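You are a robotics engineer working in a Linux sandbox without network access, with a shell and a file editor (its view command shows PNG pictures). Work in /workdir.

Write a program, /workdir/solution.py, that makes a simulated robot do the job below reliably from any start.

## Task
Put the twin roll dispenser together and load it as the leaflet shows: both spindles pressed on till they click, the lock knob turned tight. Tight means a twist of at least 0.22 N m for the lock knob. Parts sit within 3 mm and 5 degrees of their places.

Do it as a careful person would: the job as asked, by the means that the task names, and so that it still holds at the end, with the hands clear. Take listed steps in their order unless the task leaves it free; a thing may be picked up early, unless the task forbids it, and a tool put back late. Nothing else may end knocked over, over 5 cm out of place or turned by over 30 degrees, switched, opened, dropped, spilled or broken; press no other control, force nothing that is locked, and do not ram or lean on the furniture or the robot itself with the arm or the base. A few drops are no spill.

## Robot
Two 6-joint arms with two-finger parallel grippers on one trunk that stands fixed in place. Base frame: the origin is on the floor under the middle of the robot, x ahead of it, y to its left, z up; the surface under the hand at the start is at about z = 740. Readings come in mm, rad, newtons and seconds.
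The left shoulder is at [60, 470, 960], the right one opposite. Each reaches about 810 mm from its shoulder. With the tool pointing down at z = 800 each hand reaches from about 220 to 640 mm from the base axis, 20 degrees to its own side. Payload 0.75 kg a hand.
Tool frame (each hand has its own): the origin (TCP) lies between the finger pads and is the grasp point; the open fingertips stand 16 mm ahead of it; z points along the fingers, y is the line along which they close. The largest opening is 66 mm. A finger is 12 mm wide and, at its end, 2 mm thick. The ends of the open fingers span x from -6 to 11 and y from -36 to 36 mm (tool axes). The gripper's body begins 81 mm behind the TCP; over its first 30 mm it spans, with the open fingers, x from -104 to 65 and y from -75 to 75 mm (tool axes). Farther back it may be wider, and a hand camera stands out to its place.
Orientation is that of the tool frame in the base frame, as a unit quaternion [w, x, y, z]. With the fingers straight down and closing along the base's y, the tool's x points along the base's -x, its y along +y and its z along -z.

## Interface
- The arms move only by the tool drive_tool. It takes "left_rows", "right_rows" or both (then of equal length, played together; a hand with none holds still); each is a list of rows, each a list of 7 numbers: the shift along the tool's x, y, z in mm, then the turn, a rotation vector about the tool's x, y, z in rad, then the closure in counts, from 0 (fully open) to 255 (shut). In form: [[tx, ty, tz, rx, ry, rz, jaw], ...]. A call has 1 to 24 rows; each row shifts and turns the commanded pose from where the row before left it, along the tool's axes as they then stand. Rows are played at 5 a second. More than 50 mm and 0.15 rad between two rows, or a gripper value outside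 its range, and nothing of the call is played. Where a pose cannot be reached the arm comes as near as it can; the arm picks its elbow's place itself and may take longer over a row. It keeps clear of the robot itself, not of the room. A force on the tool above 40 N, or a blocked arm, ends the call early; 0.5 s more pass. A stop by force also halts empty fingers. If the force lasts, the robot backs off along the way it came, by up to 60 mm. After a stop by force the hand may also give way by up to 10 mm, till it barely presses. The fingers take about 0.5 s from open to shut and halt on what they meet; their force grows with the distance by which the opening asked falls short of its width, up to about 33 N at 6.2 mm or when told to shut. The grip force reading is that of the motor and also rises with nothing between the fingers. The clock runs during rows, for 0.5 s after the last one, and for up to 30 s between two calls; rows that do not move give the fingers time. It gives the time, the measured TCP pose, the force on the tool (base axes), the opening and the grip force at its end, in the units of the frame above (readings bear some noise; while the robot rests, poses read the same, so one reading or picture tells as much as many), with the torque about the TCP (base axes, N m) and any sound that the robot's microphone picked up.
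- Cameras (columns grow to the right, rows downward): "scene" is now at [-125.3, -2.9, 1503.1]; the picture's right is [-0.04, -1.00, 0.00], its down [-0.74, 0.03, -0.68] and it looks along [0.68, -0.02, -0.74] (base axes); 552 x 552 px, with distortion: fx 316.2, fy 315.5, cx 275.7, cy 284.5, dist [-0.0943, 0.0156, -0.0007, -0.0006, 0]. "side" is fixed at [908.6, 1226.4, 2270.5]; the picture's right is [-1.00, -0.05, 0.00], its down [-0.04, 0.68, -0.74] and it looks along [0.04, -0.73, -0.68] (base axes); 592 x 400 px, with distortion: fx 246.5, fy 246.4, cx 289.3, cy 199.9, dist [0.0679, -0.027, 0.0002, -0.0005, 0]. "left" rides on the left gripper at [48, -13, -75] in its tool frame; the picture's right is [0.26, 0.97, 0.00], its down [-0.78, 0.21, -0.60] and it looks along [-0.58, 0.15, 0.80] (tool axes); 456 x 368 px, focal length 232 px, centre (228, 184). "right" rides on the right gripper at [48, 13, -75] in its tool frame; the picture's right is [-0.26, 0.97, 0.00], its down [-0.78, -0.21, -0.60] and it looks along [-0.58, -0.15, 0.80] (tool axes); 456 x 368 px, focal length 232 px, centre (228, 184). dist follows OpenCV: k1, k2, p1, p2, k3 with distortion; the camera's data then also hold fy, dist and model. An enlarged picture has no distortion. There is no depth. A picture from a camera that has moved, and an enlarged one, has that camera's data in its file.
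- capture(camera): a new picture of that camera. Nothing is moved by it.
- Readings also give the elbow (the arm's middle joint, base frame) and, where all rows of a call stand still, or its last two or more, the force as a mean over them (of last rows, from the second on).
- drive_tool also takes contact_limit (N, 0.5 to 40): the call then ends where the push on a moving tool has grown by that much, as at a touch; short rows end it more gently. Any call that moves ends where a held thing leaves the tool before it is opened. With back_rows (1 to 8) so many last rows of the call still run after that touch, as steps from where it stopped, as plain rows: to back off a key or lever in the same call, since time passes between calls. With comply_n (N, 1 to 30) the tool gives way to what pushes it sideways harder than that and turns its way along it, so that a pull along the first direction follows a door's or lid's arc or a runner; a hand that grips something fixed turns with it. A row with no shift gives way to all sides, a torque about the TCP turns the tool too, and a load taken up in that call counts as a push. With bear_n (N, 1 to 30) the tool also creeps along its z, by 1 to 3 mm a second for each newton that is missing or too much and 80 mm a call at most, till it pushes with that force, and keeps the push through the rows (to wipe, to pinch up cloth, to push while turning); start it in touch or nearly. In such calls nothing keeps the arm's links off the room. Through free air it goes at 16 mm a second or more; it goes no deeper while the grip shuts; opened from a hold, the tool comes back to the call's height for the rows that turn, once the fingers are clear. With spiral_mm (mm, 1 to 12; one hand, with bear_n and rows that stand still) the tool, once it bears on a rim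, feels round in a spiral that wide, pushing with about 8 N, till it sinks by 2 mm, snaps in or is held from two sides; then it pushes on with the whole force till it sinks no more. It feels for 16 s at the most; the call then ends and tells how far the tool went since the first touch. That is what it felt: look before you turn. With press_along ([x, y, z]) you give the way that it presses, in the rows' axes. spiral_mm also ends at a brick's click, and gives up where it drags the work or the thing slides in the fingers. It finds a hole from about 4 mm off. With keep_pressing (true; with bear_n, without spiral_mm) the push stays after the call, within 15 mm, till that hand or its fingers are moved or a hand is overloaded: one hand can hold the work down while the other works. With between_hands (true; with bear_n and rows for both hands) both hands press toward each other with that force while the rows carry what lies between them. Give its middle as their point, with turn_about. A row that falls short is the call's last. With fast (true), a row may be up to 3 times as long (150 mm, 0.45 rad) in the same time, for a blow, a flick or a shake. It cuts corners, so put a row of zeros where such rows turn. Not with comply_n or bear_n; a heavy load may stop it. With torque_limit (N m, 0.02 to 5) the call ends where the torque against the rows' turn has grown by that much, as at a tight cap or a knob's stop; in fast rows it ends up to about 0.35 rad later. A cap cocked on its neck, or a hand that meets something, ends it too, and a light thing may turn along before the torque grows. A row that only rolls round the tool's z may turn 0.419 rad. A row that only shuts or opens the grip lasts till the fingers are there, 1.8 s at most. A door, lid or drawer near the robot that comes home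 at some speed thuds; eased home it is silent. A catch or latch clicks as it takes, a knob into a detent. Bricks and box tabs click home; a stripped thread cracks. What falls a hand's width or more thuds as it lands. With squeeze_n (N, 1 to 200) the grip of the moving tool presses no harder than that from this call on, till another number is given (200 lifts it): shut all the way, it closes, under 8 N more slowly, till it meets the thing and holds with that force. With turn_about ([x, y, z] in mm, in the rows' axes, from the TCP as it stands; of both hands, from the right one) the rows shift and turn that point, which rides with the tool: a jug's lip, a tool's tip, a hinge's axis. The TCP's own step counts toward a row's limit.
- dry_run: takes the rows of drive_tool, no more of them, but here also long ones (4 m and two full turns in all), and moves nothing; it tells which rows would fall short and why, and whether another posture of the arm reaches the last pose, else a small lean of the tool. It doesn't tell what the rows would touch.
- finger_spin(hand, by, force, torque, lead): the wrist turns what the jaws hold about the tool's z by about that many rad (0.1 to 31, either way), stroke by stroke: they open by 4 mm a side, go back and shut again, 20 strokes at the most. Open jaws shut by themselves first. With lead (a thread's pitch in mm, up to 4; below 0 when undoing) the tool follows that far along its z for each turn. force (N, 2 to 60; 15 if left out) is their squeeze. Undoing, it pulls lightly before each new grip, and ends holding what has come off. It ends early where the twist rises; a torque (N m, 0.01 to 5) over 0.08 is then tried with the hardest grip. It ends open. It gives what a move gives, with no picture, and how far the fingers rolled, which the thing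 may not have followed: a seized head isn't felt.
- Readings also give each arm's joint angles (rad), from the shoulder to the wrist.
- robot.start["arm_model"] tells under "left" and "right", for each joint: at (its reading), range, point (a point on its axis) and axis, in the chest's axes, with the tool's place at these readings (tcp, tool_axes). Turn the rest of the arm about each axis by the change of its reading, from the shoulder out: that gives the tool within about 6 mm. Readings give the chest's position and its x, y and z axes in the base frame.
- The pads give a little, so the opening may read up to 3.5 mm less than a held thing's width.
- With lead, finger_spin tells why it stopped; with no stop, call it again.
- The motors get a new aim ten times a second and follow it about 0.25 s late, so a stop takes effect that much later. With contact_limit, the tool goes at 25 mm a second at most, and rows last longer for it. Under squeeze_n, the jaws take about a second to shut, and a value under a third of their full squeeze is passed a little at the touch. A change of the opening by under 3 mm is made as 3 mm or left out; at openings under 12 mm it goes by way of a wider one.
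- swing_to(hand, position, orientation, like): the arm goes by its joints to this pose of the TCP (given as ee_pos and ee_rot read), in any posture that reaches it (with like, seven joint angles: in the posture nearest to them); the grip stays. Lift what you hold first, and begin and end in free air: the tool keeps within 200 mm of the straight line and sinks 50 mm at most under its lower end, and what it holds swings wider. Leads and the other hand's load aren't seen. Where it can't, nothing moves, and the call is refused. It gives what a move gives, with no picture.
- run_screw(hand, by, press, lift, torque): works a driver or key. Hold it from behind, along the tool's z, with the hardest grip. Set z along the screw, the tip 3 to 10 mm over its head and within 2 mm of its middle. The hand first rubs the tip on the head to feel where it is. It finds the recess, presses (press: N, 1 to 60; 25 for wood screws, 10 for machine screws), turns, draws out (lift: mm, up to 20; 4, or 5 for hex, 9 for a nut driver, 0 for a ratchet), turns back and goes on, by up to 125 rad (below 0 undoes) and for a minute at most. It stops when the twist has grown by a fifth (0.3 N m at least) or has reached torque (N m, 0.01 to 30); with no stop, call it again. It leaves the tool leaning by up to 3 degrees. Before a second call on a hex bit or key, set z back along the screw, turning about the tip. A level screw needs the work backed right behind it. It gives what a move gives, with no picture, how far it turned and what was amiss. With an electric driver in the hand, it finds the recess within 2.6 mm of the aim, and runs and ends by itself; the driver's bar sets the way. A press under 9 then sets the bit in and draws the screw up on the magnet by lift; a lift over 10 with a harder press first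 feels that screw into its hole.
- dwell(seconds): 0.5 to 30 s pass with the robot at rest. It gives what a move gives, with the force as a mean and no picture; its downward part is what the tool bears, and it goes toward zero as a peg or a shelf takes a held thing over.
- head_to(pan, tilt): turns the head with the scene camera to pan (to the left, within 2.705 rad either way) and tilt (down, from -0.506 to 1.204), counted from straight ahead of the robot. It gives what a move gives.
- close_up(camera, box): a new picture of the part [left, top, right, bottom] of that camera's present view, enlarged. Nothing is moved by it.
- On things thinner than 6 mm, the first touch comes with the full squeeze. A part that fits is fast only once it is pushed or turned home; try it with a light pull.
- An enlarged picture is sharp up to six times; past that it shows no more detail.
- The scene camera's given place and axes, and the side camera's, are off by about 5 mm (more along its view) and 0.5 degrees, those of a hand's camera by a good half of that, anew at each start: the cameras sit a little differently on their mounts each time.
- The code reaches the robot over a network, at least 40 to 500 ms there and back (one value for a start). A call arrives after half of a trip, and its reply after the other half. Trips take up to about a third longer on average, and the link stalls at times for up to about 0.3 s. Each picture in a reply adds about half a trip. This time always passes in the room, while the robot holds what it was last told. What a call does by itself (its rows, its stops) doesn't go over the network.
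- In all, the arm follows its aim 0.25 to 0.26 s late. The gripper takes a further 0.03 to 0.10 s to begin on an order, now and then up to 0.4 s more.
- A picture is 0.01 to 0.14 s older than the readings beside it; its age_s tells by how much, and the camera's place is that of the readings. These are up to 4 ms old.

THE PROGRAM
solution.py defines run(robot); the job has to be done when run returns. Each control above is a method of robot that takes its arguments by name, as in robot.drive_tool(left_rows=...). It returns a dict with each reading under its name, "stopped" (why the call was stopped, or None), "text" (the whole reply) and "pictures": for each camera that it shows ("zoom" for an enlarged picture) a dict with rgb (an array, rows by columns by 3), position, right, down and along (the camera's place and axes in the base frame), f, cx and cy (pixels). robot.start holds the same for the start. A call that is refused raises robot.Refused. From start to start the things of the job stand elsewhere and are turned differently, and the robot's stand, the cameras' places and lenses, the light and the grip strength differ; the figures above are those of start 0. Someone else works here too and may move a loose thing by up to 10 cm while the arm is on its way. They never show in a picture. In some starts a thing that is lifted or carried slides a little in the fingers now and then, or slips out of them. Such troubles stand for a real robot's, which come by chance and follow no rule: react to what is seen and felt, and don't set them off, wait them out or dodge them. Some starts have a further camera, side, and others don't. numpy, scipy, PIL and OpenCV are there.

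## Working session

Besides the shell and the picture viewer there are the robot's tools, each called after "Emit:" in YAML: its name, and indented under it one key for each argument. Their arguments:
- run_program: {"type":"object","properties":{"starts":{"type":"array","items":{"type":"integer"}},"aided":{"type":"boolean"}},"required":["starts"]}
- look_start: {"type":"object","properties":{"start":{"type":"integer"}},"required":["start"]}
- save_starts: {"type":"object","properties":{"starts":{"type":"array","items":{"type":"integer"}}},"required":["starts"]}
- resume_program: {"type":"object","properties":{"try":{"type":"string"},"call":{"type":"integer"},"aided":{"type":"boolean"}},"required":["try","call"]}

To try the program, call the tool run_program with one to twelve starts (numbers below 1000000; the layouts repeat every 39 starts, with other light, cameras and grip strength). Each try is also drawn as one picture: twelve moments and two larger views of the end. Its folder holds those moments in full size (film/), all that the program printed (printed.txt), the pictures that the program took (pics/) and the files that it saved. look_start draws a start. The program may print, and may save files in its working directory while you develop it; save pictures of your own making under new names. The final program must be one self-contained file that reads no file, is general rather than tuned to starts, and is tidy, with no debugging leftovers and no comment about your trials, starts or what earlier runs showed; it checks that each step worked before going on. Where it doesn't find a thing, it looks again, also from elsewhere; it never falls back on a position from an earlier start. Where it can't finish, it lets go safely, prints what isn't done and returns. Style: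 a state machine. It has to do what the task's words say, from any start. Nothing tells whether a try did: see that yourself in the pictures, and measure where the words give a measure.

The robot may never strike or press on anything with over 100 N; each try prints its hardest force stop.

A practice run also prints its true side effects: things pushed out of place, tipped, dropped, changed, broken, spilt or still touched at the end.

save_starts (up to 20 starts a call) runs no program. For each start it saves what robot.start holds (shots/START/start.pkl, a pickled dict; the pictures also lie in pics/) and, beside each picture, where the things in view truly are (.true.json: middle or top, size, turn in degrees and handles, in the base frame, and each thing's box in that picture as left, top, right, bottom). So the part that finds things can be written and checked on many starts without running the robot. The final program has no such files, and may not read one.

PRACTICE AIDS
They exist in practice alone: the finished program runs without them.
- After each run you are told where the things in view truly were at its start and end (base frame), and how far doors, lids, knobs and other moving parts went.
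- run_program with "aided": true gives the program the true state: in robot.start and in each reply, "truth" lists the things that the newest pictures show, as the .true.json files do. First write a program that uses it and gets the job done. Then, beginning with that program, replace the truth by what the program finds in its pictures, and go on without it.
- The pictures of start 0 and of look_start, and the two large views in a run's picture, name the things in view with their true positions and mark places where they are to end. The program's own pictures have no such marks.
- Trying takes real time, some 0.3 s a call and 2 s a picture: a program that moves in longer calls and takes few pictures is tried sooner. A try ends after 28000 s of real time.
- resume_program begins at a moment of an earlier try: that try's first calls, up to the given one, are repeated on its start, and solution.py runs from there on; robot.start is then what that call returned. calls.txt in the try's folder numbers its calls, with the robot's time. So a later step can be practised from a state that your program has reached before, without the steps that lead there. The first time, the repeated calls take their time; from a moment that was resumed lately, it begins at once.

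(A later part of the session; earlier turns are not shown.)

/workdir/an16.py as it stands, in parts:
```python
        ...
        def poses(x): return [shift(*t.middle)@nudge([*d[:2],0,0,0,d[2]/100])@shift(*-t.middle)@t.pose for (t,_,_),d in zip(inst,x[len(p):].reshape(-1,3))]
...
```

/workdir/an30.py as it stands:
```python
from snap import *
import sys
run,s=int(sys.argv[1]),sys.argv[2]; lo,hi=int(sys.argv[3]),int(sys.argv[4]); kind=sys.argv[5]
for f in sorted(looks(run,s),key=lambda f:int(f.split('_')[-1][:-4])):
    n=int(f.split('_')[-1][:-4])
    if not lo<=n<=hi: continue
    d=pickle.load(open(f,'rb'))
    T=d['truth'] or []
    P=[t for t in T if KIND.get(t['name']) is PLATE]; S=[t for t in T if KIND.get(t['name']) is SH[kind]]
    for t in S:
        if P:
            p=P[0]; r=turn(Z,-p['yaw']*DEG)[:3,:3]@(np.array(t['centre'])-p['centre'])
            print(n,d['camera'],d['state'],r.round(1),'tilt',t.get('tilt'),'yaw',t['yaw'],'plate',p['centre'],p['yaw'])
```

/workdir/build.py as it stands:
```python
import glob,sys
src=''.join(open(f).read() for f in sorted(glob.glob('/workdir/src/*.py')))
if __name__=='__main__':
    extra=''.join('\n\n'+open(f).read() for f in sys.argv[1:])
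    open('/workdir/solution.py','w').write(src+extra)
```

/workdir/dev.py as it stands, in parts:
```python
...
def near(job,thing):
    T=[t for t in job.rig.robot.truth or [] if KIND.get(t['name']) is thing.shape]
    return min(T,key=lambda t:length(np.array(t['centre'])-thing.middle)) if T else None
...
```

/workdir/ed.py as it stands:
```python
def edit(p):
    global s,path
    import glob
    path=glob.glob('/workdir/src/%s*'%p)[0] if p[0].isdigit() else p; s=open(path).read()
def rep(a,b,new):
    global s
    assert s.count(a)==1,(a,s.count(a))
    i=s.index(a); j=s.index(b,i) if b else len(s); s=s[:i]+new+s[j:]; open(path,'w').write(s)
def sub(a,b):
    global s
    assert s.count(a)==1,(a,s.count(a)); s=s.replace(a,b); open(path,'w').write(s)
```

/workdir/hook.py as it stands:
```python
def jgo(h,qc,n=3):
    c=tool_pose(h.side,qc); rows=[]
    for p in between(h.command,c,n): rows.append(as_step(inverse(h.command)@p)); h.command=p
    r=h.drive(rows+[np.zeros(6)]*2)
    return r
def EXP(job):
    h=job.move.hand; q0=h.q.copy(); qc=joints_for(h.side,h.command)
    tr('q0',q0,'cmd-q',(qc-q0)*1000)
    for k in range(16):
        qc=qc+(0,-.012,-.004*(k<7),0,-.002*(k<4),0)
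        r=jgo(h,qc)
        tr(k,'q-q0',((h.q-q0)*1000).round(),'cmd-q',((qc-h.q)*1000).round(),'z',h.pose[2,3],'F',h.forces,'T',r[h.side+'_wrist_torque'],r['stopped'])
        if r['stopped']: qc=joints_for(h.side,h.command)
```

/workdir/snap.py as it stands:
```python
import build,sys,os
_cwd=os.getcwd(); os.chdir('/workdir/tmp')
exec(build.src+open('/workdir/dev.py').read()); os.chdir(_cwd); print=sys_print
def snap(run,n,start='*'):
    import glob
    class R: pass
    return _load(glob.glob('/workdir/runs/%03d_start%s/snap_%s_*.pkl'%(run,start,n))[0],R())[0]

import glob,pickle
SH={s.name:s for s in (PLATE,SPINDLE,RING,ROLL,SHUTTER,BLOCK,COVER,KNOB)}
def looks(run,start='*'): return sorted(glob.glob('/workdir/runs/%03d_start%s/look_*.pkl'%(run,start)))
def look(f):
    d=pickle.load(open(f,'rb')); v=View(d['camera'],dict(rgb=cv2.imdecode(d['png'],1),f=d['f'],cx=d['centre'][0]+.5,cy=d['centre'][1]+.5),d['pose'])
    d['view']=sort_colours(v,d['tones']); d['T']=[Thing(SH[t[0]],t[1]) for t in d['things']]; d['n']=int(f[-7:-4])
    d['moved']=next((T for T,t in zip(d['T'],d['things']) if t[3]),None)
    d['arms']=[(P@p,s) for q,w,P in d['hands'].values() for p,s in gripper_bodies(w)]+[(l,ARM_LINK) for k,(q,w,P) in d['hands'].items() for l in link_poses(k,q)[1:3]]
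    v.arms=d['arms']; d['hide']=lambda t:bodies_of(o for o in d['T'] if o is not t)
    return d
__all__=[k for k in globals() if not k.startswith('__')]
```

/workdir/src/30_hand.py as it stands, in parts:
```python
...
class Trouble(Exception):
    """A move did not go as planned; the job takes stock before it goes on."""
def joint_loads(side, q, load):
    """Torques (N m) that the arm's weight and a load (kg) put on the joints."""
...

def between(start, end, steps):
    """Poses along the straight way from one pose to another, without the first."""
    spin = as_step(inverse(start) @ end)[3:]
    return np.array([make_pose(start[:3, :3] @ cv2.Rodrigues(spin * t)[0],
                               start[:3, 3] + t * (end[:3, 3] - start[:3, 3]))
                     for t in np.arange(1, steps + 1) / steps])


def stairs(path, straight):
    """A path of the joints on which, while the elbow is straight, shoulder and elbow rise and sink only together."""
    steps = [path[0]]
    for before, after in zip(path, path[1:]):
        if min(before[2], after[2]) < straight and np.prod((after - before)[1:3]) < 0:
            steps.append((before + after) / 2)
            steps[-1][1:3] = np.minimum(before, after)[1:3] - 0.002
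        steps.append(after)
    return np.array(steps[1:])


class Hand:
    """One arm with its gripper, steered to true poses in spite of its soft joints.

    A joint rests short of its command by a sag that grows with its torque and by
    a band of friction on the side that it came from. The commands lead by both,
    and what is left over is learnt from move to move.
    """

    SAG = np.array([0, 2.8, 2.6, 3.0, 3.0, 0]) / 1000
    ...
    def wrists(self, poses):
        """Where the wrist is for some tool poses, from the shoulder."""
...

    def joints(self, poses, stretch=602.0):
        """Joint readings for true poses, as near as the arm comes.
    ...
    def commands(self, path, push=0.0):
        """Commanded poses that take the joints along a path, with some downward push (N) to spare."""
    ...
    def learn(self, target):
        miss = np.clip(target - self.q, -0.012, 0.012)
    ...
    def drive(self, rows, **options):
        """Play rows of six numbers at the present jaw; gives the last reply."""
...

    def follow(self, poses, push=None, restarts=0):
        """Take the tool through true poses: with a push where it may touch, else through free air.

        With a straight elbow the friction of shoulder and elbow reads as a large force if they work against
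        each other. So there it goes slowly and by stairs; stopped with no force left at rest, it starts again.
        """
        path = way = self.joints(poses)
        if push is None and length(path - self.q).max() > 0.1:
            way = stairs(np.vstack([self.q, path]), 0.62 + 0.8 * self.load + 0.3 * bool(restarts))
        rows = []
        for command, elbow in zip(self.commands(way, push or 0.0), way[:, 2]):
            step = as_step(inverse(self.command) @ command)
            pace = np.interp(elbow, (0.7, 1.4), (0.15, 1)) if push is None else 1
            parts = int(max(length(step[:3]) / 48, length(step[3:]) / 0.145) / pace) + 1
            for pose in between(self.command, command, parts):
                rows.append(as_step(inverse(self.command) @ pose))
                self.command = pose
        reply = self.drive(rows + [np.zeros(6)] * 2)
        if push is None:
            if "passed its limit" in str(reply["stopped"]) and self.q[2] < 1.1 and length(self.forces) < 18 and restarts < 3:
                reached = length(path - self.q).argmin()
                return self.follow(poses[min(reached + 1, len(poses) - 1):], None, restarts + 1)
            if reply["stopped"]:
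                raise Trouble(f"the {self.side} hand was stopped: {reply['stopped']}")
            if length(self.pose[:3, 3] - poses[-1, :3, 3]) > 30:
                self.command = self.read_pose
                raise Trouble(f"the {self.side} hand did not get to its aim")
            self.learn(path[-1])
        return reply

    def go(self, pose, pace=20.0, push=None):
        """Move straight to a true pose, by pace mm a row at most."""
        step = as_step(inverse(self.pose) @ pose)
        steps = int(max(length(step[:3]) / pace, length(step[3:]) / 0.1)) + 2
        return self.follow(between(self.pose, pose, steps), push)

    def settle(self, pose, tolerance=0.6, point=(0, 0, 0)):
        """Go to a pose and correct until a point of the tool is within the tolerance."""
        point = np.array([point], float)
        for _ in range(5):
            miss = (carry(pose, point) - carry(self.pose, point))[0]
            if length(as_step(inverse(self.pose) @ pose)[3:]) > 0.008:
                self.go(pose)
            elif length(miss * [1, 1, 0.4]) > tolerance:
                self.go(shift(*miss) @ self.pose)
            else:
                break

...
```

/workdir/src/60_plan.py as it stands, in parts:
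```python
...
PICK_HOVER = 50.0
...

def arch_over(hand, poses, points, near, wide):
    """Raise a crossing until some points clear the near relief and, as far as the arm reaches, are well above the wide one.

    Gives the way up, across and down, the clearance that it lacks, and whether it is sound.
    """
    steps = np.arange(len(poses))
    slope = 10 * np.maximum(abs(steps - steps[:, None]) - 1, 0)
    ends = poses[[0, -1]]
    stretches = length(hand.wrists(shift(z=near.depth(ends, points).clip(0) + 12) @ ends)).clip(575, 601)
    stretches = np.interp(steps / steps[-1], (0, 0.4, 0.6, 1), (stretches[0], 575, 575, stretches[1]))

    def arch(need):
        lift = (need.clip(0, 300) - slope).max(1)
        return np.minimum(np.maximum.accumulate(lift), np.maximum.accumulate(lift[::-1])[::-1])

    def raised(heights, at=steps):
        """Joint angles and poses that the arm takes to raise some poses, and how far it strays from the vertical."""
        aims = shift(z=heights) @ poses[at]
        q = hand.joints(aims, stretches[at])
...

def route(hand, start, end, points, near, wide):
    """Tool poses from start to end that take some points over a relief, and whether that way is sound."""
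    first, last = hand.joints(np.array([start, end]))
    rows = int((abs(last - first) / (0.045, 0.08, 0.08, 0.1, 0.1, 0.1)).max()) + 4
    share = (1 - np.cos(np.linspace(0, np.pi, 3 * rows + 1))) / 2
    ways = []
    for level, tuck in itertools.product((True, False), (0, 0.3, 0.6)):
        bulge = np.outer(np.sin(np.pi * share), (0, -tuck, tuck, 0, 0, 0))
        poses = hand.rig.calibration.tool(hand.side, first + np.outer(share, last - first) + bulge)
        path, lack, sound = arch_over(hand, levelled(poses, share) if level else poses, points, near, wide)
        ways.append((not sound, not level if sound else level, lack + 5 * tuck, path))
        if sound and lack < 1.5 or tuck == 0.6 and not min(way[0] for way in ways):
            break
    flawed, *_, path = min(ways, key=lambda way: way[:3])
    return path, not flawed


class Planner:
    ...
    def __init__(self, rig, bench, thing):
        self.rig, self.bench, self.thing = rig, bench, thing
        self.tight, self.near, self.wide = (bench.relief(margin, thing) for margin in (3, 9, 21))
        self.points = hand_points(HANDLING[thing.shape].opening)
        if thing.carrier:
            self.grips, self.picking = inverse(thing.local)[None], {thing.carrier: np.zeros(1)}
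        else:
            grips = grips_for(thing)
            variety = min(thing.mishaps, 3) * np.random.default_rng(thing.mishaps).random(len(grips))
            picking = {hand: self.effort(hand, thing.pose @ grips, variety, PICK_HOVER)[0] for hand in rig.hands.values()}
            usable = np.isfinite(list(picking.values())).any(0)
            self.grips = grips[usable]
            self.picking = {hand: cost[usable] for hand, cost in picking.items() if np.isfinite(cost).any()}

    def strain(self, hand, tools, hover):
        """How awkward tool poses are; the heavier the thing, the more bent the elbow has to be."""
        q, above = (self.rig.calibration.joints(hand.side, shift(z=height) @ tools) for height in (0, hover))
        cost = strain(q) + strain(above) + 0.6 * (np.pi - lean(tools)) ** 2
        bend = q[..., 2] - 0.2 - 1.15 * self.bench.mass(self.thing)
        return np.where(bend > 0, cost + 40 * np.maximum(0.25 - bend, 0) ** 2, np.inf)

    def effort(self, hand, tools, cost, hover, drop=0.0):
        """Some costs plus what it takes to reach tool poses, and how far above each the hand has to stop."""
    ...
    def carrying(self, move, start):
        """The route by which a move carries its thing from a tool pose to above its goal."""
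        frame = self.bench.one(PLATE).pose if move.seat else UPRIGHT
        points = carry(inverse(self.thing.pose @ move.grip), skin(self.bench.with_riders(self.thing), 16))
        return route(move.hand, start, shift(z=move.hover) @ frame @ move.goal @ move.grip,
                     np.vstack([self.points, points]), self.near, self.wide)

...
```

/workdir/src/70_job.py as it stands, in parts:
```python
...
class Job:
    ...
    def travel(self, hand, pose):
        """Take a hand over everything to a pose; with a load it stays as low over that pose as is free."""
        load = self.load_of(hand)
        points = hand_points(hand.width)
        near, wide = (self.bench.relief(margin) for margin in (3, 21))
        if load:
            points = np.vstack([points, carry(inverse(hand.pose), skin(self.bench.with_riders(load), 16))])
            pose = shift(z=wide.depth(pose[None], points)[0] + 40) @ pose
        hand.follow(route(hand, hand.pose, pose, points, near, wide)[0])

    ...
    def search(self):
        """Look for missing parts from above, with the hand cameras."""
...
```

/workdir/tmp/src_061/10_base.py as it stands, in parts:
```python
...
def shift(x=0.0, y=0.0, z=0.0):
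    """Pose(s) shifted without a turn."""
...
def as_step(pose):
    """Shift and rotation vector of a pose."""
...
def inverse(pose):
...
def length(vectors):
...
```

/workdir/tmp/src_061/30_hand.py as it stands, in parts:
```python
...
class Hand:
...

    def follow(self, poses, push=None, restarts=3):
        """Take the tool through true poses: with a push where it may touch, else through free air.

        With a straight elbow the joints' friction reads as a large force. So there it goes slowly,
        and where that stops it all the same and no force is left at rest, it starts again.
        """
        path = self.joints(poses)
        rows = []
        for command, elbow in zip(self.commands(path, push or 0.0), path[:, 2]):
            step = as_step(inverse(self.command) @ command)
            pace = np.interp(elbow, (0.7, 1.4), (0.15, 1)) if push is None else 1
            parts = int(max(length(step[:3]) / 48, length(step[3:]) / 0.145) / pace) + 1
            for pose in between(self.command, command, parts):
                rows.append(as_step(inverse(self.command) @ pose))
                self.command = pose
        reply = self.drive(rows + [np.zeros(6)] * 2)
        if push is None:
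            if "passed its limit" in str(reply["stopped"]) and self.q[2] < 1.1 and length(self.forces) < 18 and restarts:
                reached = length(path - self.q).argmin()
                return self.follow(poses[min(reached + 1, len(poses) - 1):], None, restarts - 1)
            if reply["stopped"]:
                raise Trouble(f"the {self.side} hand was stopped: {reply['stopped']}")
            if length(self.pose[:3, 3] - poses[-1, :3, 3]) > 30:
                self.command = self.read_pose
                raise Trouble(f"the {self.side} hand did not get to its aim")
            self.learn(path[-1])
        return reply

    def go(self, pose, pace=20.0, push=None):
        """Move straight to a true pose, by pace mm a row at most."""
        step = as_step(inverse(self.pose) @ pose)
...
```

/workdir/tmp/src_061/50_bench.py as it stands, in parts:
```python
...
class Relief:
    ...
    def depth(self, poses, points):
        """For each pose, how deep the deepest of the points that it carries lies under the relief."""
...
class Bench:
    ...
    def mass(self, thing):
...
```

```bash
cd /workdir && awk '/^254 /,/^275 /' runs/061_start184/trace.txt | cut -c1-170 | head -24; awk '$1>=255 && $1<=270' runs/061_start184/calls.log | cut -c1-110; awk '$1>=526 && $1<=538' runs/060_start137/calls.log | cut -c1-130
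```

```text
254 490s choose
254 490s approach brake ring left seat cost 0.6 pitch 19->19 rise 10
   fit brake ring ['l', 's'] 0.86 [-0.77 -0.14  0.  ] [ 0.  0. -0.]
258 502s grip
   ! 267 stopped in row 1 (left hand): the force on the tool passed its limit at 40 N (the readings are from after the stop); the commanded pose is now the measured one s
TROUBLE the brake ring is not in the hand
    w 64.10
267 516s recover
269 519s survey
   fit lock knob ['s'] None [0. 0. 0.] [ 0.  0. -0.]
276 528s check
276 528s choose
276 528s approach brake ring left seat cost 0.6 pitch 19->19 rise 10
   fit brake ring ['l', 's'] 0.86 [-0.68 -0.27  0.  ] [ 0.  0. -0.]
280 538s grip
    w 54.70
285 547s transport
287 556s align
   fit back plate ['l', 's'] 0.95 [0.03 0.11 0.  ] [0.   0.   0.01]
   fit brake ring ['l', 's'] 0.74 [ 1.17 -1.02  1.13] [1.09 0.07 0.01]
   fit back plate ['l', 's'] 0.94 [-0.01  0.05  0.  ] [0.   0.   0.01]
   fit brake ring ['l', 's'] 0.80 [-0.28  0.31 -0.2 ] [0.62 0.14 0.  ]
    align rel [  0.   -0.3 111.1] [-0.2  0.   0.1] F [6.65, -6.87, -1.74] w 54.70
297 566s enter
255 500.2 drive_tool left {} p[300.1, 450.4, 813.7] F[1.7, -0.7, 1.9] w65.9 g0.0  
256 502.4 drive_tool left {} p[292.3, 442.3, 802.8] F[0.6, 0.1, 2.6] w65.9 g0.2  
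259 504.6 drive_tool left {} p[291.2, 442.7, 793.3] F[1.2, -0.3, 1.3] w65.9 g0.0  
260 506.4 drive_tool left {} p[291.4, 441.8, 771.8] F[1.5, -0.1, 3.0] w65.9 g0.2  
261 508.0 drive_tool left {} p[288.9, 442.2, 756.8] F[-3.4, 0.3, 2.3] w65.9 g0.0  
262 509.5 drive_tool left {} p[292.6, 442.3, 753.1] F[-1.9, 0.9, 8.0] w65.9 g0.1  
263 510.9 drive_tool left {} p[292.6, 442.3, 753.0] F[2.0, -0.2, 12.0] w65.9 g0.0  
264 512.3 drive_tool left {} p[292.7, 442.3, 753.0] F[4.7, 0.1, 13.3] w65.9 g0.0  
265 513.7 drive_tool left {} p[292.7, 442.3, 753.0] F[5.4, 0.8, 13.3] w65.9 g0.0  
266 515.1 drive_tool left {} p[292.6, 442.3, 753.0] F[6.5, 0.1, 14.3] w65.9 g0.0  
267 516.0 drive_tool left {'squeeze_n': 200.0} p[291.8, 442.3, 753.1] F[0.0, -1.4, 8.3] w64.1 g0.0 stopped in 
268 517.5 drive_tool left {} p[292.0, 442.4, 753.0] F[5.2, 0.6, 8.0] w54.4 g27.3  
269 518.7 drive_tool left {} p[292.0, 440.2, 753.2] F[4.6, -2.1, 3.5] w65.9 g0.1  
270 524.2 drive_tool left {} p[263.3, 632.6, 1039.3] F[0.9, 0.9, -3.2] w65.9 g0.0  
526 1012.9 drive_tool right {} p[423.6, 117.9, 889.9] F[-3.4, -5.1, 1.4] w35.8 g0.1  
527 1014.3 drive_tool right {'squeeze_n': 200.0} p[423.5, 117.8, 889.4] F[-5.0, -7.5, -0.1] w6.8 g33.5  
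528 1017.3 drive_tool right {} p[416.5, 110.3, 910.0] F[1.8, 1.6, -1.9] w6.8 g32.8 stopped in row 11 (right hand): the force on th
529 1023.1 drive_tool right {} p[413.2, 104.8, 1016.6] F[10.1, 15.1, -7.2] w6.8 g32.9  
530 1024.8 drive_tool right {} p[410.1, 101.0, 1013.7] F[-4.5, -6.7, -5.3] w6.8 g32.3 stopped in row 5 (right hand): the force on 
531 1029.1 drive_tool right {} p[403.2, 89.9, 1032.2] F[-4.6, -6.1, -5.6] w6.8 g33.5 stopped in row 16 (right hand): the force on 
532 1032.6 drive_tool right {} p[401.5, 87.8, 1023.6] F[-1.6, -1.9, -3.9] w6.8 g33.1 stopped in row 12 (right hand): the force on 
533 1036.1 drive_tool right {} p[399.1, 81.7, 1022.0] F[-7.1, -10.2, -8.9] w6.8 g32.9 stopped in row 12 (right hand): the force on
534 1040.4 drive_tool right {} p[394.5, 72.0, 1033.6] F[2.1, 4.0, -1.4] w6.8 g33.0 stopped in row 16 (right hand): the force on th
535 1046.4 drive_tool right {} p[363.1, 24.3, 1133.5] F[0.8, 0.9, -6.1] w6.8 g32.8  
536 1051.9 drive_tool right {} p[362.7, -59.0, 1198.6] F[7.3, 9.4, 3.8] w6.8 g33.4  
537 1057.5 drive_tool right {} p[501.1, -237.7, 1191.3] F[6.7, 2.4, 1.2] w6.8 g33.3  
538 1063.0 drive_tool right {} p[632.7, -384.6, 1115.2] F[-10.3, -0.8, -7.9] w6.8 g32.9  
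```

```bash
cd /workdir && cat runs/05*/calls.log runs/06*/calls.log 2>/dev/null | grep -o "stopped.*" | sed 's/row [0-9]*//; s/(left hand)//; s/(right hand)//' | cut -c1-70 | sed 's/[0-9.]\+/N/g' | sort | uniq -c | sort -rn | head; cat sp.sh; cat simplan.py | cut -c1-200
```

```text
     72 stopped in  : the force on the tool passed its limit at N N (the read
     43 stopped in  : the torque grew by the amount asked; the commanded pose 
     13 stopped in  : the held thing left the tool; the commanded pose is now 
      4 stopped in  : the arm was blocked; the commanded pose is now the measu
export OMP_NUM_THREADS=1 OPENBLAS_NUM_THREADS=1; cd /workdir
(python3 simplan.py $(seq 0 19) > tmp/p1.txt 2>&1 &  python3 simplan.py $(seq 20 38) > tmp/p2.txt 2>&1; wait); cut -c1-230 tmp/p1.txt tmp/p2.txt
import build,sys,time,tools; exec(build.src)
exec(open('viz.py').read())
np.set_printoptions(precision=2,suppress=True,linewidth=200)
class FakeRobot:
    Refused=Exception
    def __init__(s,k): s.start=tools.load(k)
def setup(k):
    J=Job(FakeRobot(k)); tr=tools.truth(k); B=J.bench; B.things=from_truth(tr)
    import an24; b=an24.Bench(); b.outline_top(an24.smap(k)); B.top=b.top
    for t in B.things: t.oriented=True
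    for t in tr:
        if 'leaflet' in t['name']:
            s=t['size']; B.ground=Relief(B.ground,[(shift(*t['centre'][:2],TABLE)@turn(Z,t['yaw']*DEG),box((-s[0]/2,s[0]/2),(-s[1]/2,s[1]/2),(0,t['foot_top_z'][1]-TABLE)))],3).heights
    B.bare=B.top&(B.ground<=TABLE)
    for h in J.rig.hands.values(): h.q=PARKED.copy()
    return J
def play(k):
    J=setup(k); out=[]; t0=time.time()
    for n in range(26):
        try:
            if not J.empty: break
            J.choose()
        except Trouble as e: out.append('FAIL '+str(e)); break
        m=J.move; t=m.thing; tool=J.goal()@m.grip
        ab={PLATE:'P',SPINDLE:'s',RING:'r',ROLL:'R',SHUTTER:'Sh',COVER:'C',KNOB:'k'}[t.shape]
        d='%s%s'%(ab,'<' if m.hand.side=='left' else '>')+('%.0f'%m.cost if m.cost>2.5 else '')
        if m.rise>18: d+='^'
        if not m.seat: d='['+d+' %d,%d'%tuple(m.goal[:2,3])+(' %d°'%(wrap(heading(m.goal)-heading(t.pose))/DEG) if t.shape is PLATE else '')+']'
        P=Planner(J.rig,J.bench,t).carrying(m,t.pose@m.grip)[0]; q=m.hand.joints(P); tl=lean(P@inverse(m.grip)).max()/DEG
        if t.shape is PLATE and J.bench.mass(t)>.5: d+='M%.2f'%J.bench.mass(t)
        if q[:,2].min()<.8: d+='e%.2f'%q[:,2].min()
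        if t.shape is not SPINDLE and tl>5: d+='t%.0f'%tl
        out.append(d); t.put_on(J.plate if m.seat else None); t.pose=J.goal()
        if m.seat: m.seat.part=t
    print(k,'%.0fs'%(time.time()-t0),' '.join(out),flush=True)
if __name__=='__main__':
    for k in (map(int,sys.argv[1:]) if len(sys.argv)>1 else range(39)): play(k)
```

```bash
cd /workdir && cp tmp/p1.txt tmp/p1_old.txt; cp tmp/p2.txt tmp/p2_old.txt; cat > e.py <<'E'
from ed import *
edit('30')
rep('def stairs(','class Hand:','')
sub('''def between(start''','''def burden(side, q, load):
    """How hard a shoulder works to raise the arm with a load; at about 11 it may stall."""
    return joint_loads(side, q, load / 1.6)[..., 1]


def between(start''')
rep('''    def follow(self''','''    def go(self''','''    def follow(self, poses, push=None, restarts=3):
        """Take the tool through true poses: with a push where it may touch, else through free air.

        With a straight elbow the joints' friction reads as a large force, and the shoulder may stall.
        So there it goes slowly, and where it is stopped with no force left at rest, it starts again.
        """
        path = self.joints(poses)
        rows = []
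        for command, elbow in zip(self.commands(path, push or 0.0), path[:, 2]):
            step = as_step(inverse(self.command) @ command)
            pace = np.interp(elbow, (0.7, 1.4), (0.15, 1)) if push is None else 1
            parts = int(max(length(step[:3]) / 48, length(step[3:]) / 0.145) / pace) + 1
            for pose in between(self.command, command, parts):
                rows.append(as_step(inverse(self.command) @ pose))
                self.command = pose
        reply = self.drive(rows + [np.zeros(6)] * 2)
        if push is None:
            stalled = re.search("passed its limit|was blocked", str(reply["stopped"])) and length(self.forces) < 18
            if stalled and restarts and (self.q[2] < 0.9 or burden(self.side, self.q, self.load) > 10):
                reached = length(path - self.q).argmin()
                return self.follow(poses[min(reached + 1, len(poses) - 1):], None, restarts - 1)
            if reply["stopped"]:
                raise Trouble(f"the {self.side} hand was stopped: {reply['stopped']}")
            if length(self.pose[:3, 3] - poses[-1, :3, 3]) > 30:
                self.command = self.read_pose
                raise Trouble(f"the {self.side} hand did not get to its aim")
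            self.learn(path[-1])
        return reply

''')
sub('''        """Go to a pose and correct until a point of the tool is within the tolerance."""''','''        """Go to a pose and correct until a point of the tool is within the tolerance, or it bears on something."""''')
sub('''            elif length(miss * [1, 1, 0.4]) > tolerance:''','''            elif length(miss * [1, 1, 0.4]) > tolerance and (self.forces[2] < 8 or miss[2] > 0):''')
edit('60')
sub('''def arch_over(hand, poses, points, near, wide):''','''def arch_over(hand, poses, points, near, wide, load):''')
sub('''    stretches = length(hand.wrists(shift(z=near.depth(ends, points).clip(0) + 12) @ ends)).clip(575, 601)
    stretches = np.interp(steps / steps[-1], (0, 0.4, 0.6, 1), (stretches[0], 575, 575, stretches[1]))
''','''    easy = min(575, 595 - 80 * load)
    stretches = length(hand.wrists(shift(z=near.depth(ends, points).clip(0) + 12) @ ends)).clip(easy, 601)
    stretches = np.interp(steps / steps[-1], (0, 0.4, 0.6, 1), (stretches[0], easy, easy, stretches[1]))
''')
sub('''def route(hand, start, end, points, near, wide):
    """Tool poses from start to end that take some points over a relief, and whether that way is sound."""''','''def route(hand, start, end, points, near, wide, load=0.0):
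    """Tool poses from start to end that take some points over a relief, and whether that way is sound.

    The heavier the load, the less the arm stretches on the way.
    """''')
sub('''if level else poses, points, near, wide)''','''if level else poses, points, near, wide, load)''')
sub('''                     np.vstack([self.points, points]), self.near, self.wide)''','''                     np.vstack([self.points, points]), self.near, self.wide, self.bench.mass(self.thing))''')
sub('''            picking = {hand: self.effort(hand, thing.pose @ grips, variety, PICK_HOVER)[0] for hand in rig.hands.values()}
''','''            tools = thing.pose @ grips
            picking = {hand: self.effort(hand, tools, variety + self.lifting(hand, tools), PICK_HOVER)[0]
                       for hand in rig.hands.values()}
''')
sub('''    def strain(self, hand, tools, hover):''','''    def lifting(self, hand, tools):
        """What it costs that the shoulder may stall in lifting the thing from some tool poses."""
        excess = burden(hand.side, self.rig.calibration.joints(hand.side, tools), self.bench.mass(self.thing)) - 10.5
        return np.where(excess < 1.3, 14 * np.maximum(excess, 0) ** 2, np.inf)

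    def strain(self, hand, tools, hover):''')
edit('70')
sub('''points, near, wide)[0])''','''points, near, wide, hand.load)[0])''')
E
python3 e.py; : > hook.py; sed -i "s/        if q\[:,2\].min()<.8: d+=.*/        b=burden(m.hand.side,q,J.bench.mass(t))\n        if b.max()>10.6: d+='B%.1f,%.1f'%(b[0],b.max())/" simplan.py; time bash sp.sh | sed 's/ [srR][<>]\b//g' | cut -c1-210
```

```text
0 14s [R<3 360,600] [k<5 450,540] [P> 330,45 0°] s<4 r< r< R<^ R<^ Sh> C> k<
1 23s [R<3 360,510] [s<4 405,608] [s<4 581,569] [k<4 555,450] [P<5 345,60 -170°] s< s< r< r< R<^ R<^ Sh> C> k<
2 17s [r<3 405,570] [s<4 480,503] [P>15 405,120 0°] s< s< r< r< R<^3^ [P< 390,-30 9°]M0.71B8.7,10.9 Sh> C> k>
3 28s [R<3 570,600] [s<4 435,533] [s<4 329,446] [P>14 420,120 0°] s<3 r< r< R<^ R<^ Sh<12 [P<6 480,-90 9°]M0.74B8.5,12.3 [C>3 600,-480] C> k>
4 12s [R<3 480,510] [P>18 465,135 -9°]B9.6,10.8 s< s> r< r< R<^ [P<5 360,-75 0°]M0.59B9.1,11.0 R<^ Sh> C> k>3
5 9s [P<17 345,450 0°] s< s< r< r< R<^ [P<7 345,-75 -180°]M0.59B5.5,10.9 R<^ Sh> C> k>
6 16s [r<3 540,540] [P>16 390,60 0°] [s>5 435,-563] s> [s>8 345,-518] s> r< r< R<^ [R<5 555,390] R<^ [P< 390,-30 0°]M0.71B9.4,10.9 Sh> C> k>
7 19s [r<3 570,450] [s<4 424,600] [P>13 345,90 0°] s< [s<4 450,472] s< r< r< R<^ [P<6 390,-45 -99°]M0.59B9.4,10.8 [R<11 345,360] R<^ Sh> C> k>
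8 17s [R<3 510,480] [r>3 390,-660] [P>24 405,45 -40°] s< [s>5 330,-488] s> r< r> R<^ [P<3 345,-75 49°]M0.59B10.0,10.8 R<^ Sh> C> k>
9 12s [P<20 420,525 -9°]B10.8,10.8 s< [s>4 360,-142] s< r< r< R<^ [R<5 375,180] R<^ [P<7 450,-60 -100°]M0.71B5.7,11.6 Sh> C> k>
10 13s [P<16 465,90 -30°] s< [s<4 435,518] s< r< r< R<^ [k>3 480,-480] [P<5 390,-45 -49°]M0.59B9.7,10.8 R<^ Sh> C> k>
11 13s [R<3 615,600] [P<21 525,345 0°]B10.9,10.9 s< s< r< r< R<^ R<^ [k<7 450,630] [P<6 420,30 90°]M0.71 Sh> C> k<
12 10s [P<22 540,510 0°] s< s< r< r< R<^ [P<8 360,-90 -180°]M0.59B9.2,10.9 R<^ Sh> C> k>
13 15s [P<18 510,510 0°]B10.8,10.8 s< s< r< r< [R<5 480,225] R<^ [P<7 405,-30 130°]M0.59B9.3,10.9 [R<5 525,360] R<^ [P> 420,-615 29°]M0.71 Sh> C> k>
14 17s [R<3 600,405] [r<3 420,495] [P>17 390,150 90°]B9.4,10.7 s> s< r< r< R<^ [R<6 405,450] R<^ [P< 390,-30 0°]M0.71B7.9,10.9 Sh> C> k>
15 23s [r<3 540,435] [s<4 424,329] [P>16 345,45 -90°] s< s< r< r< [R<6 330,360] R<^ [P<6 390,-30 -89°]M0.59 [R<6 315,360] R<^ Sh> C> k>
16 20s [r<3 465,375] [s<5 540,383] [P>18 450,75 -49°] s< s< r<4 R<^ [R<5 420,330] R<^ [P<3 435,-90 -29°]M0.71B9.7,11.7 Sh> C> k>
17 16s [r<3 480,525] [k<6 465,435] [P>3 360,45 79°] s< [s<5 359,304] s< r< r< R<^ R<^ [P< 345,45 9°]M0.71 Sh>3 C> k<
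18 17s [k<3 390,615] [s<4 274,614] [P<4 345,45 -100°] s< [s<5 269,356] s< r< r< R<^ R<^ Sh> C> k<
19 13s [P<18 600,465 9°] s< [s>5 360,-142] s< r< r< R<^3^ [P<6 405,-30 -9°]M0.71B9.9,11.1 Sh> C> k>
20 13s [s<4 424,374] [P>16 420,120 -40°] s< [s<7 439,344] s< r< r< R<^ [P<5 390,-45 -59°]M0.59B8.7,10.8 R<^ [P> 390,-75 0°]M0.71 Sh> C> k>
21 13s [s<4 465,503] [P<19 345,195 9°] s< [s>8 431,-270] s> r< r< R<^ [P<6 390,-45 -90°]M0.59B7.5,10.8 R<^ Sh> C> k>
22 17s [r<3 480,495] [r<3 555,390] [P>17 390,120 0°] s> [P<16 435,120 150°] s> r< r< R<^ [R<5 525,420] R<^ [P< 405,-75 20°]M0.71B9.2,11.4 Sh> C> k>
23 11s [P<17 405,480 0°] s< s< r< r< R<^ R<^ [P<25 390,45 119°]M0.71 [P>3 435,-555 0°]M0.71B10.7,10.7 Sh> C> k>
24 28s [r<3 435,600] [r<3 525,555] [s<4 510,472] [P>14 360,90 0°] s< s< r< r< R<^ R<^ [P< 360,-30 -9°]M0.71 Sh> C> k>
25 20s [R<3 555,450] [r<3 405,345] [s<4 450,473] [P>5 330,15 -100°] s< [s<5 330,382] s< r< r> R<^ R<^ Sh> C> k>
26 15s [R<3 420,600] [P<16 495,150 59°] s< [s<5 285,487] s< r< r< R<^ R<^ [P< 390,-15 0°]M0.71B9.7,10.7 Sh> C> k>
27 12s [R<3 390,540] [P<15 450,150 0°] s<3 r< r< R<^ [P<9 360,-75 -170°]M0.59B10.0,11.3 R<^ Sh> C> k>
28 14s [R<3 525,525] [P>15 405,60 59°] s<4 r< r< R<^ [R<5 375,360] R<^ [P<3 405,-45 0°]M0.71B9.5,11.1 Sh> C> [k>4 510,-390] k>
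29 10s [r<3 570,495] [P>15 375,60 -30°] [s<4 289,555] [P<5 330,30 -150°] s< s< r< r< R<^ R<^ Sh> C> k>
30 19s [r<3 465,435] [R<3 375,525] [s<4 555,562] [P>15 405,120 -9°] s<4 r< r< R<^ R<^ [P< 405,-60 -9°]M0.71B8.3,11.3 Sh> C> k>
31 22s [r<3 450,480] [s<4 424,314] [s>4 424,-284] [P>10 330,30 149°] s<3 r< r< R<^ [R<5 540,390] R<^ Sh> C> k>
32 22s [r>3 405,-645] [k<3 420,540] [s<4 435,457] [P>10 345,60 0°] s< [s<12 315,472] s< r< r> R<^ R<^ Sh>4 C> k<
33 10s [P<16 465,105 40°] s<4 r< r< R<^ R<^ [k>3 375,-630] [P<5 435,-60 -49°]M0.71B9.7,11.4 Sh> C> k>
34 14s [s<4 435,548] [P<15 360,75 90°] s< [s<4 330,593] s< r< r< R<^ [P<5 390,-45 -80°]M0.59B9.5,10.8 R<^ Sh> C> k>
35 27s [r<3 570,495] [s<4 424,555] [s<4 319,525] [P>14 390,75 0°] s< s< r< r< R<^ [R<5 495,465] R<^ [P< 390,-30 0°]M0.71B9.1,10.9 Sh> C> k>
36 23s [r<3 570,540] [r<3 480,480] [R<4 375,375] [P>17 450,135 -20°]B9.6,10.8 s< [s<10 581,435]4 r< r< R<^ R<^ [P<5 450,-105 -59°]M0.71B9.5,12.1 Sh> C> k>
37 15s [s<4 454,555] [P>16 390,105 20°] s< s> r< r< R<^ [k>3 390,-660] [P<5 360,-75 -29°]M0.59B8.3,11.0 R<^ Sh> C> k>
38 13s [R<3 405,615] [P<14 525,405 0°] s<3 r< r< R<^ R<^ [P<7 465,-75 -59°]M0.71B7.9,11.9 Sh> C> k>
real	5m46.311s
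user	10m21.968s
sys	0m48.243s
```

```bash
cd /workdir && python3 brief.py 61 188 | cut -c1-200 | tail -7; awk '/^148 /,/^183 /' runs/061_start179/trace.txt | cut -c1-120 | head -48; python3 an30.py 61 179 148 300 spindle | cut -c1-170
```

```text
267  ring L 0.3 0->0 rise 6:..
313  ring R 0.4 0->0 rise 7:...
359  roll L 1.0 0->0 rise 26:..
402  roll L 1.0 0->0 rise 26:..
442  shutter R 1.0 10->10:......... orient
498  cover R 3.2 30->30:... search <<TROUBLE there is no way to fit the lock knob>>
564  knob L 0.0 0->0: thread s s s s s s s ! 664 stopped in row 6 (left hand): the torque grew by th tighten <<end 690 calls 1298s sim 1267s real seated 9>>
148 286s check
148 286s choose
148 286s approach spindle left seat cost 1.3 pitch 46->45 rise 0
   fit spindle ['l', 's'] 0.78 [0.14 0.18 0.  ] [ 0.    0.   -0.05]
   fit spindle ['l', 's'] 0.78 [ 0. -0.  0.] [ 0.    0.   -0.01]
   fit spindle ['l', 's'] 0.72 [-6.88 -4.08  0.  ] [-0.   -0.   -0.02]
153 302s grip
    w 34.30
158 311s transport
162 332s align
   fit back plate ['l', 's'] 0.82 [-0.01 -0.03  0.  ] [0.   0.   0.01]
   fit spindle ['l', 's'] 0.66 [ 0.24 -0.7   0.02] [-0.58 -0.11 -0.  ]
   fit back plate ['l', 's'] 0.82 [0.13 0.15 0.  ] [0.   0.   0.07]
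   fit spindle ['l', 's'] 0.45 [-0.11  1.16 -3.82] [-0.69  0.4  -0.  ]
   fit spindle ['l', 's'] 0.45 [-0.55 -3.85  0.42] [-12.28   1.04   0.32]
   fit spindle ['l', 's'] 0.45 [ 0.21  5.7  -6.13] [11.19 -0.38  0.27]
   fit spindle ['l', 's'] 0.13 [-0.13 -0.62 -2.35] [ 1.19 -0.09  0.  ]
   fit spindle ['l', 's'] 0.14 [-0.09 -2.95 -7.56] [ 2.85 -0.09 -0.02]
   fit spindle ['l', 's'] 0.66 [ -0.17   1.1  -11.82] [-0.7   0.61 -0.01]
   fit back plate ['l', 's'] 0.82 [0.22 0.13 0.  ] [0.   0.   0.05]
   fit spindle ['l', 's'] 0.51 [-0.28 -0.02 -4.33] [-1.39  0.66  0.  ]
   fit spindle ['l', 's'] 0.50 [-0.66 -5.77 -3.33] [-12.87   1.31   0.46]
   fit spindle ['l', 's'] 0.50 [ 0.02  5.34 -6.64] [10.5  -0.07  0.16]
   fit spindle ['l', 's'] 0.14 [ 0.23  1.78 -6.19] [-0.25 -0.07 -0.04]
   fit spindle ['l', 's'] 0.17 [-0.04 -3.39 -7.63] [ 1.53 -0.03 -0.02]
   fit spindle ['l', 's'] 0.66 [ -0.54  -0.16 -11.01] [-1.1   0.71  0.  ]
   fit back plate ['l', 's'] 0.85 [-0.22 -0.02  0.  ] [0.   0.   0.01]
   fit spindle ['l', 's'] 0.50 [-1.43 -1.17 -1.08] [-2.63  2.23 -0.04]
   fit spindle ['l', 's'] 0.52 [-0.48 -6.91 -1.6 ] [-10.9    0.84   0.29]
   fit spindle ['l', 's'] 0.52 [ 0.55  6.18 -4.16] [12.49 -0.69  0.32]
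   fit spindle ['l', 's'] 0.14 [-0.04 -1.05 -3.92] [ 0.11 -0.05 -0.02]
   fit spindle ['l', 's'] 0.19 [ -1.04  -6.31 -15.72] [-4.11  0.75 -0.17]
   fit spindle ['l', 's'] 0.65 [ 0.04  0.07 -6.73] [0.59 0.15 0.  ]
    align rel [ 0.3 -0.2 23.9] [-0.2 -0.3 -0.1] F [10.85, 3.56, -2.86] w 34.30
182 356s enter
    183 p0 to 15 rel [ 0.3 -0.2 17.4] [ 0.  -0.   0.1] F [-0.74, 0.45, 5.29] w 34.30
    184 p0 to 9 rel [-0.   0.1 16.6] [ 0.  -0.3  0.8] F [-0.1, 1.31, 10.98] w 34.30
    186 p0 to 12 rel [ 0.3  0.2 16.8] [0.  0.  0.1] F [-1.58, 0.35, 8.47] w 34.30
    187 p0 to 9 rel [ 0.3  0.5 16.7] [-0.1 -0.1  0.6] F [-0.27, 0.99, 10.85] w 34.30
    192 p0 to 12 rel [-0.   0.5 17. ] [ 0.4 -0.3  0.4] F [-7.7, -1.15, 8.85] w 34.30
    193 p0 to 9 rel [-0.6  2.1 16.9] [ 0.4 -0.2  0.8] F [-11.04, -2.28, 9.29] w 34.30
    197 p0 to 12 rel [ 0.2 -0.  16.8] [ 0.3 -0.3  0.3] F [-3.47, -0.68, 8.43] w 34.30
    198 p0 to 9 rel [ 0.1  0.4 16.6] [ 0.1 -0.3  0.7] F [-8.62, -2.28, 9.08] w 34.30
    204 p0 to 11 rel [ 0.7  0.6 16.6] [-0.  -0.5  0.6] F [-3.03, 0.8, 9.67] w 34.30
    205 p0 to 9 rel [ 0.7  0.6 16.5] [-0.  -0.5  0.6] F [-3.45, 1.05, 11.1] w 34.30
    209 p0 to 12 rel [-0.1  0.2 16.8] [ 0.  -0.2  0.2] F [-0.87, -0.36, 8.0] w 34.30
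    210 p0 to 9 rel [-0.4  0.7 16.5] [ 0.1 -0.2  0.5] F [0.03, 0.63, 10.13] w 34.30
    216 p0 to 13 rel [-0.4  0.3 17. ] [ 0.2 -0.3  0.8] F [-3.77, 0.67, 8.11] w 34.30
152 left approach [ 63.2  -0.6 -15. ] tilt 0 yaw 88.0 plate [506.0, 529.0, 811.0] 176.0
152 left approach [165.6 212.1 -53. ] tilt 90 yaw -59.0 plate [506.0, 529.0, 811.0] 176.0
153 scene approach [ 63.2  -0.6 -15. ] tilt 0 yaw 88.0 plate [506.0, 529.0, 811.0] 176.0
153 scene approach [165.6 212.1 -53. ] tilt 90 yaw -59.0 plate [506.0, 529.0, 811.0] 176.0
163 left align [ 63.2  -0.6 -15. ] tilt 0 yaw 88.0 plate [506.0, 529.0, 811.0] 176.0
163 left align [-64.3   1.5  67. ] tilt 1 yaw 79.0 plate [506.0, 529.0, 811.0] 176.0
164 scene align [ 63.2  -0.6 -15. ] tilt 0 yaw 88.0 plate [506.0, 529.0, 811.0] 176.0
164 scene align [-64.3   1.5  66. ] tilt 1 yaw 79.0 plate [506.0, 529.0, 811.0] 176.0
167 left align [ 63.2  -0.6 -15. ] tilt 0 yaw 88.0 plate [506.0, 529.0, 811.0] 176.0
167 left align [-63.1  -0.4 -14. ] tilt 1 yaw 74.0 plate [506.0, 529.0, 811.0] 176.0
168 scene align [ 63.2  -0.6 -15. ] tilt 0 yaw 88.0 plate [506.0, 529.0, 811.0] 176.0
168 scene align [-63.1  -0.4 -14. ] tilt 1 yaw 74.0 plate [506.0, 529.0, 811.0] 176.0
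174 left align [ 63.2  -0.6 -15. ] tilt 0 yaw 88.0 plate [506.0, 529.0, 811.0] 176.0
174 left align [-63.1  -0.4 -13. ] tilt 1 yaw 76.0 plate [506.0, 529.0, 811.0] 176.0
175 scene align [ 63.2  -0.6 -15. ] tilt 0 yaw 88.0 plate [506.0, 529.0, 811.0] 176.0
175 scene align [-63.1  -0.4 -13. ] tilt 1 yaw 76.0 plate [506.0, 529.0, 811.0] 176.0
180 left align [ 63.2  -0.6 -15. ] tilt 0 yaw 88.0 plate [506.0, 529.0, 811.0] 176.0
180 left align [-64.2   0.5 -10. ] tilt 1 yaw 75.0 plate [506.0, 529.0, 811.0] 176.0
181 scene align [ 63.2  -0.6 -15. ] tilt 0 yaw 88.0 plate [506.0, 529.0, 811.0] 176.0
181 scene align [-64.2   0.5 -10. ] tilt 1 yaw 75.0 plate [506.0, 529.0, 811.0] 176.0
246 left align [ 63.    0.2 -15. ] tilt 0 yaw 89.0 plate [512.0, 534.0, 811.0] 178.0
246 left align [-64.   -1.2  46. ] tilt 4 yaw 77.0 plate [512.0, 534.0, 811.0] 178.0
247 scene align [ 63.    0.2 -15. ] tilt 0 yaw 89.0 plate [512.0, 534.0, 811.0] 178.0
247 scene align [-64.   -1.2  46. ] tilt 4 yaw 77.0 plate [512.0, 534.0, 811.0] 178.0
254 left align [ 63.    0.2 -15. ] tilt 0 yaw 89.0 plate [512.0, 534.0, 811.0] 178.0
254 left align [-66.   -1.3   4. ] tilt 4 yaw 77.0 plate [512.0, 534.0, 811.0] 178.0
255 scene align [ 63.    0.2 -15. ] tilt 0 yaw 89.0 plate [512.0, 534.0, 811.0] 178.0
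255 scene align [-66.   -1.3   4. ] tilt 4 yaw 77.0 plate [512.0, 534.0, 811.0] 178.0
260 left align [ 63.    0.2 -15. ] tilt 0 yaw 89.0 plate [512.0, 534.0, 811.0] 178.0
260 left align [-65.   -1.3   7. ] tilt 5 yaw 77.0 plate [512.0, 534.0, 811.0] 178.0
261 scene align [ 63.    0.2 -15. ] tilt 0 yaw 89.0 plate [512.0, 534.0, 811.0] 178.0
261 scene align [-65.   -1.3   7. ] tilt 5 yaw 77.0 plate [512.0, 534.0, 811.0] 178.0
```

```bash
cd /workdir && python3 build.py dev.py && rm -rf tmp/src_064 && cp -r src tmp/src_064 && cat hook.py && df -h . | tail -1
```

```text
/dev/vda        252G   29G   53G  36% /
```

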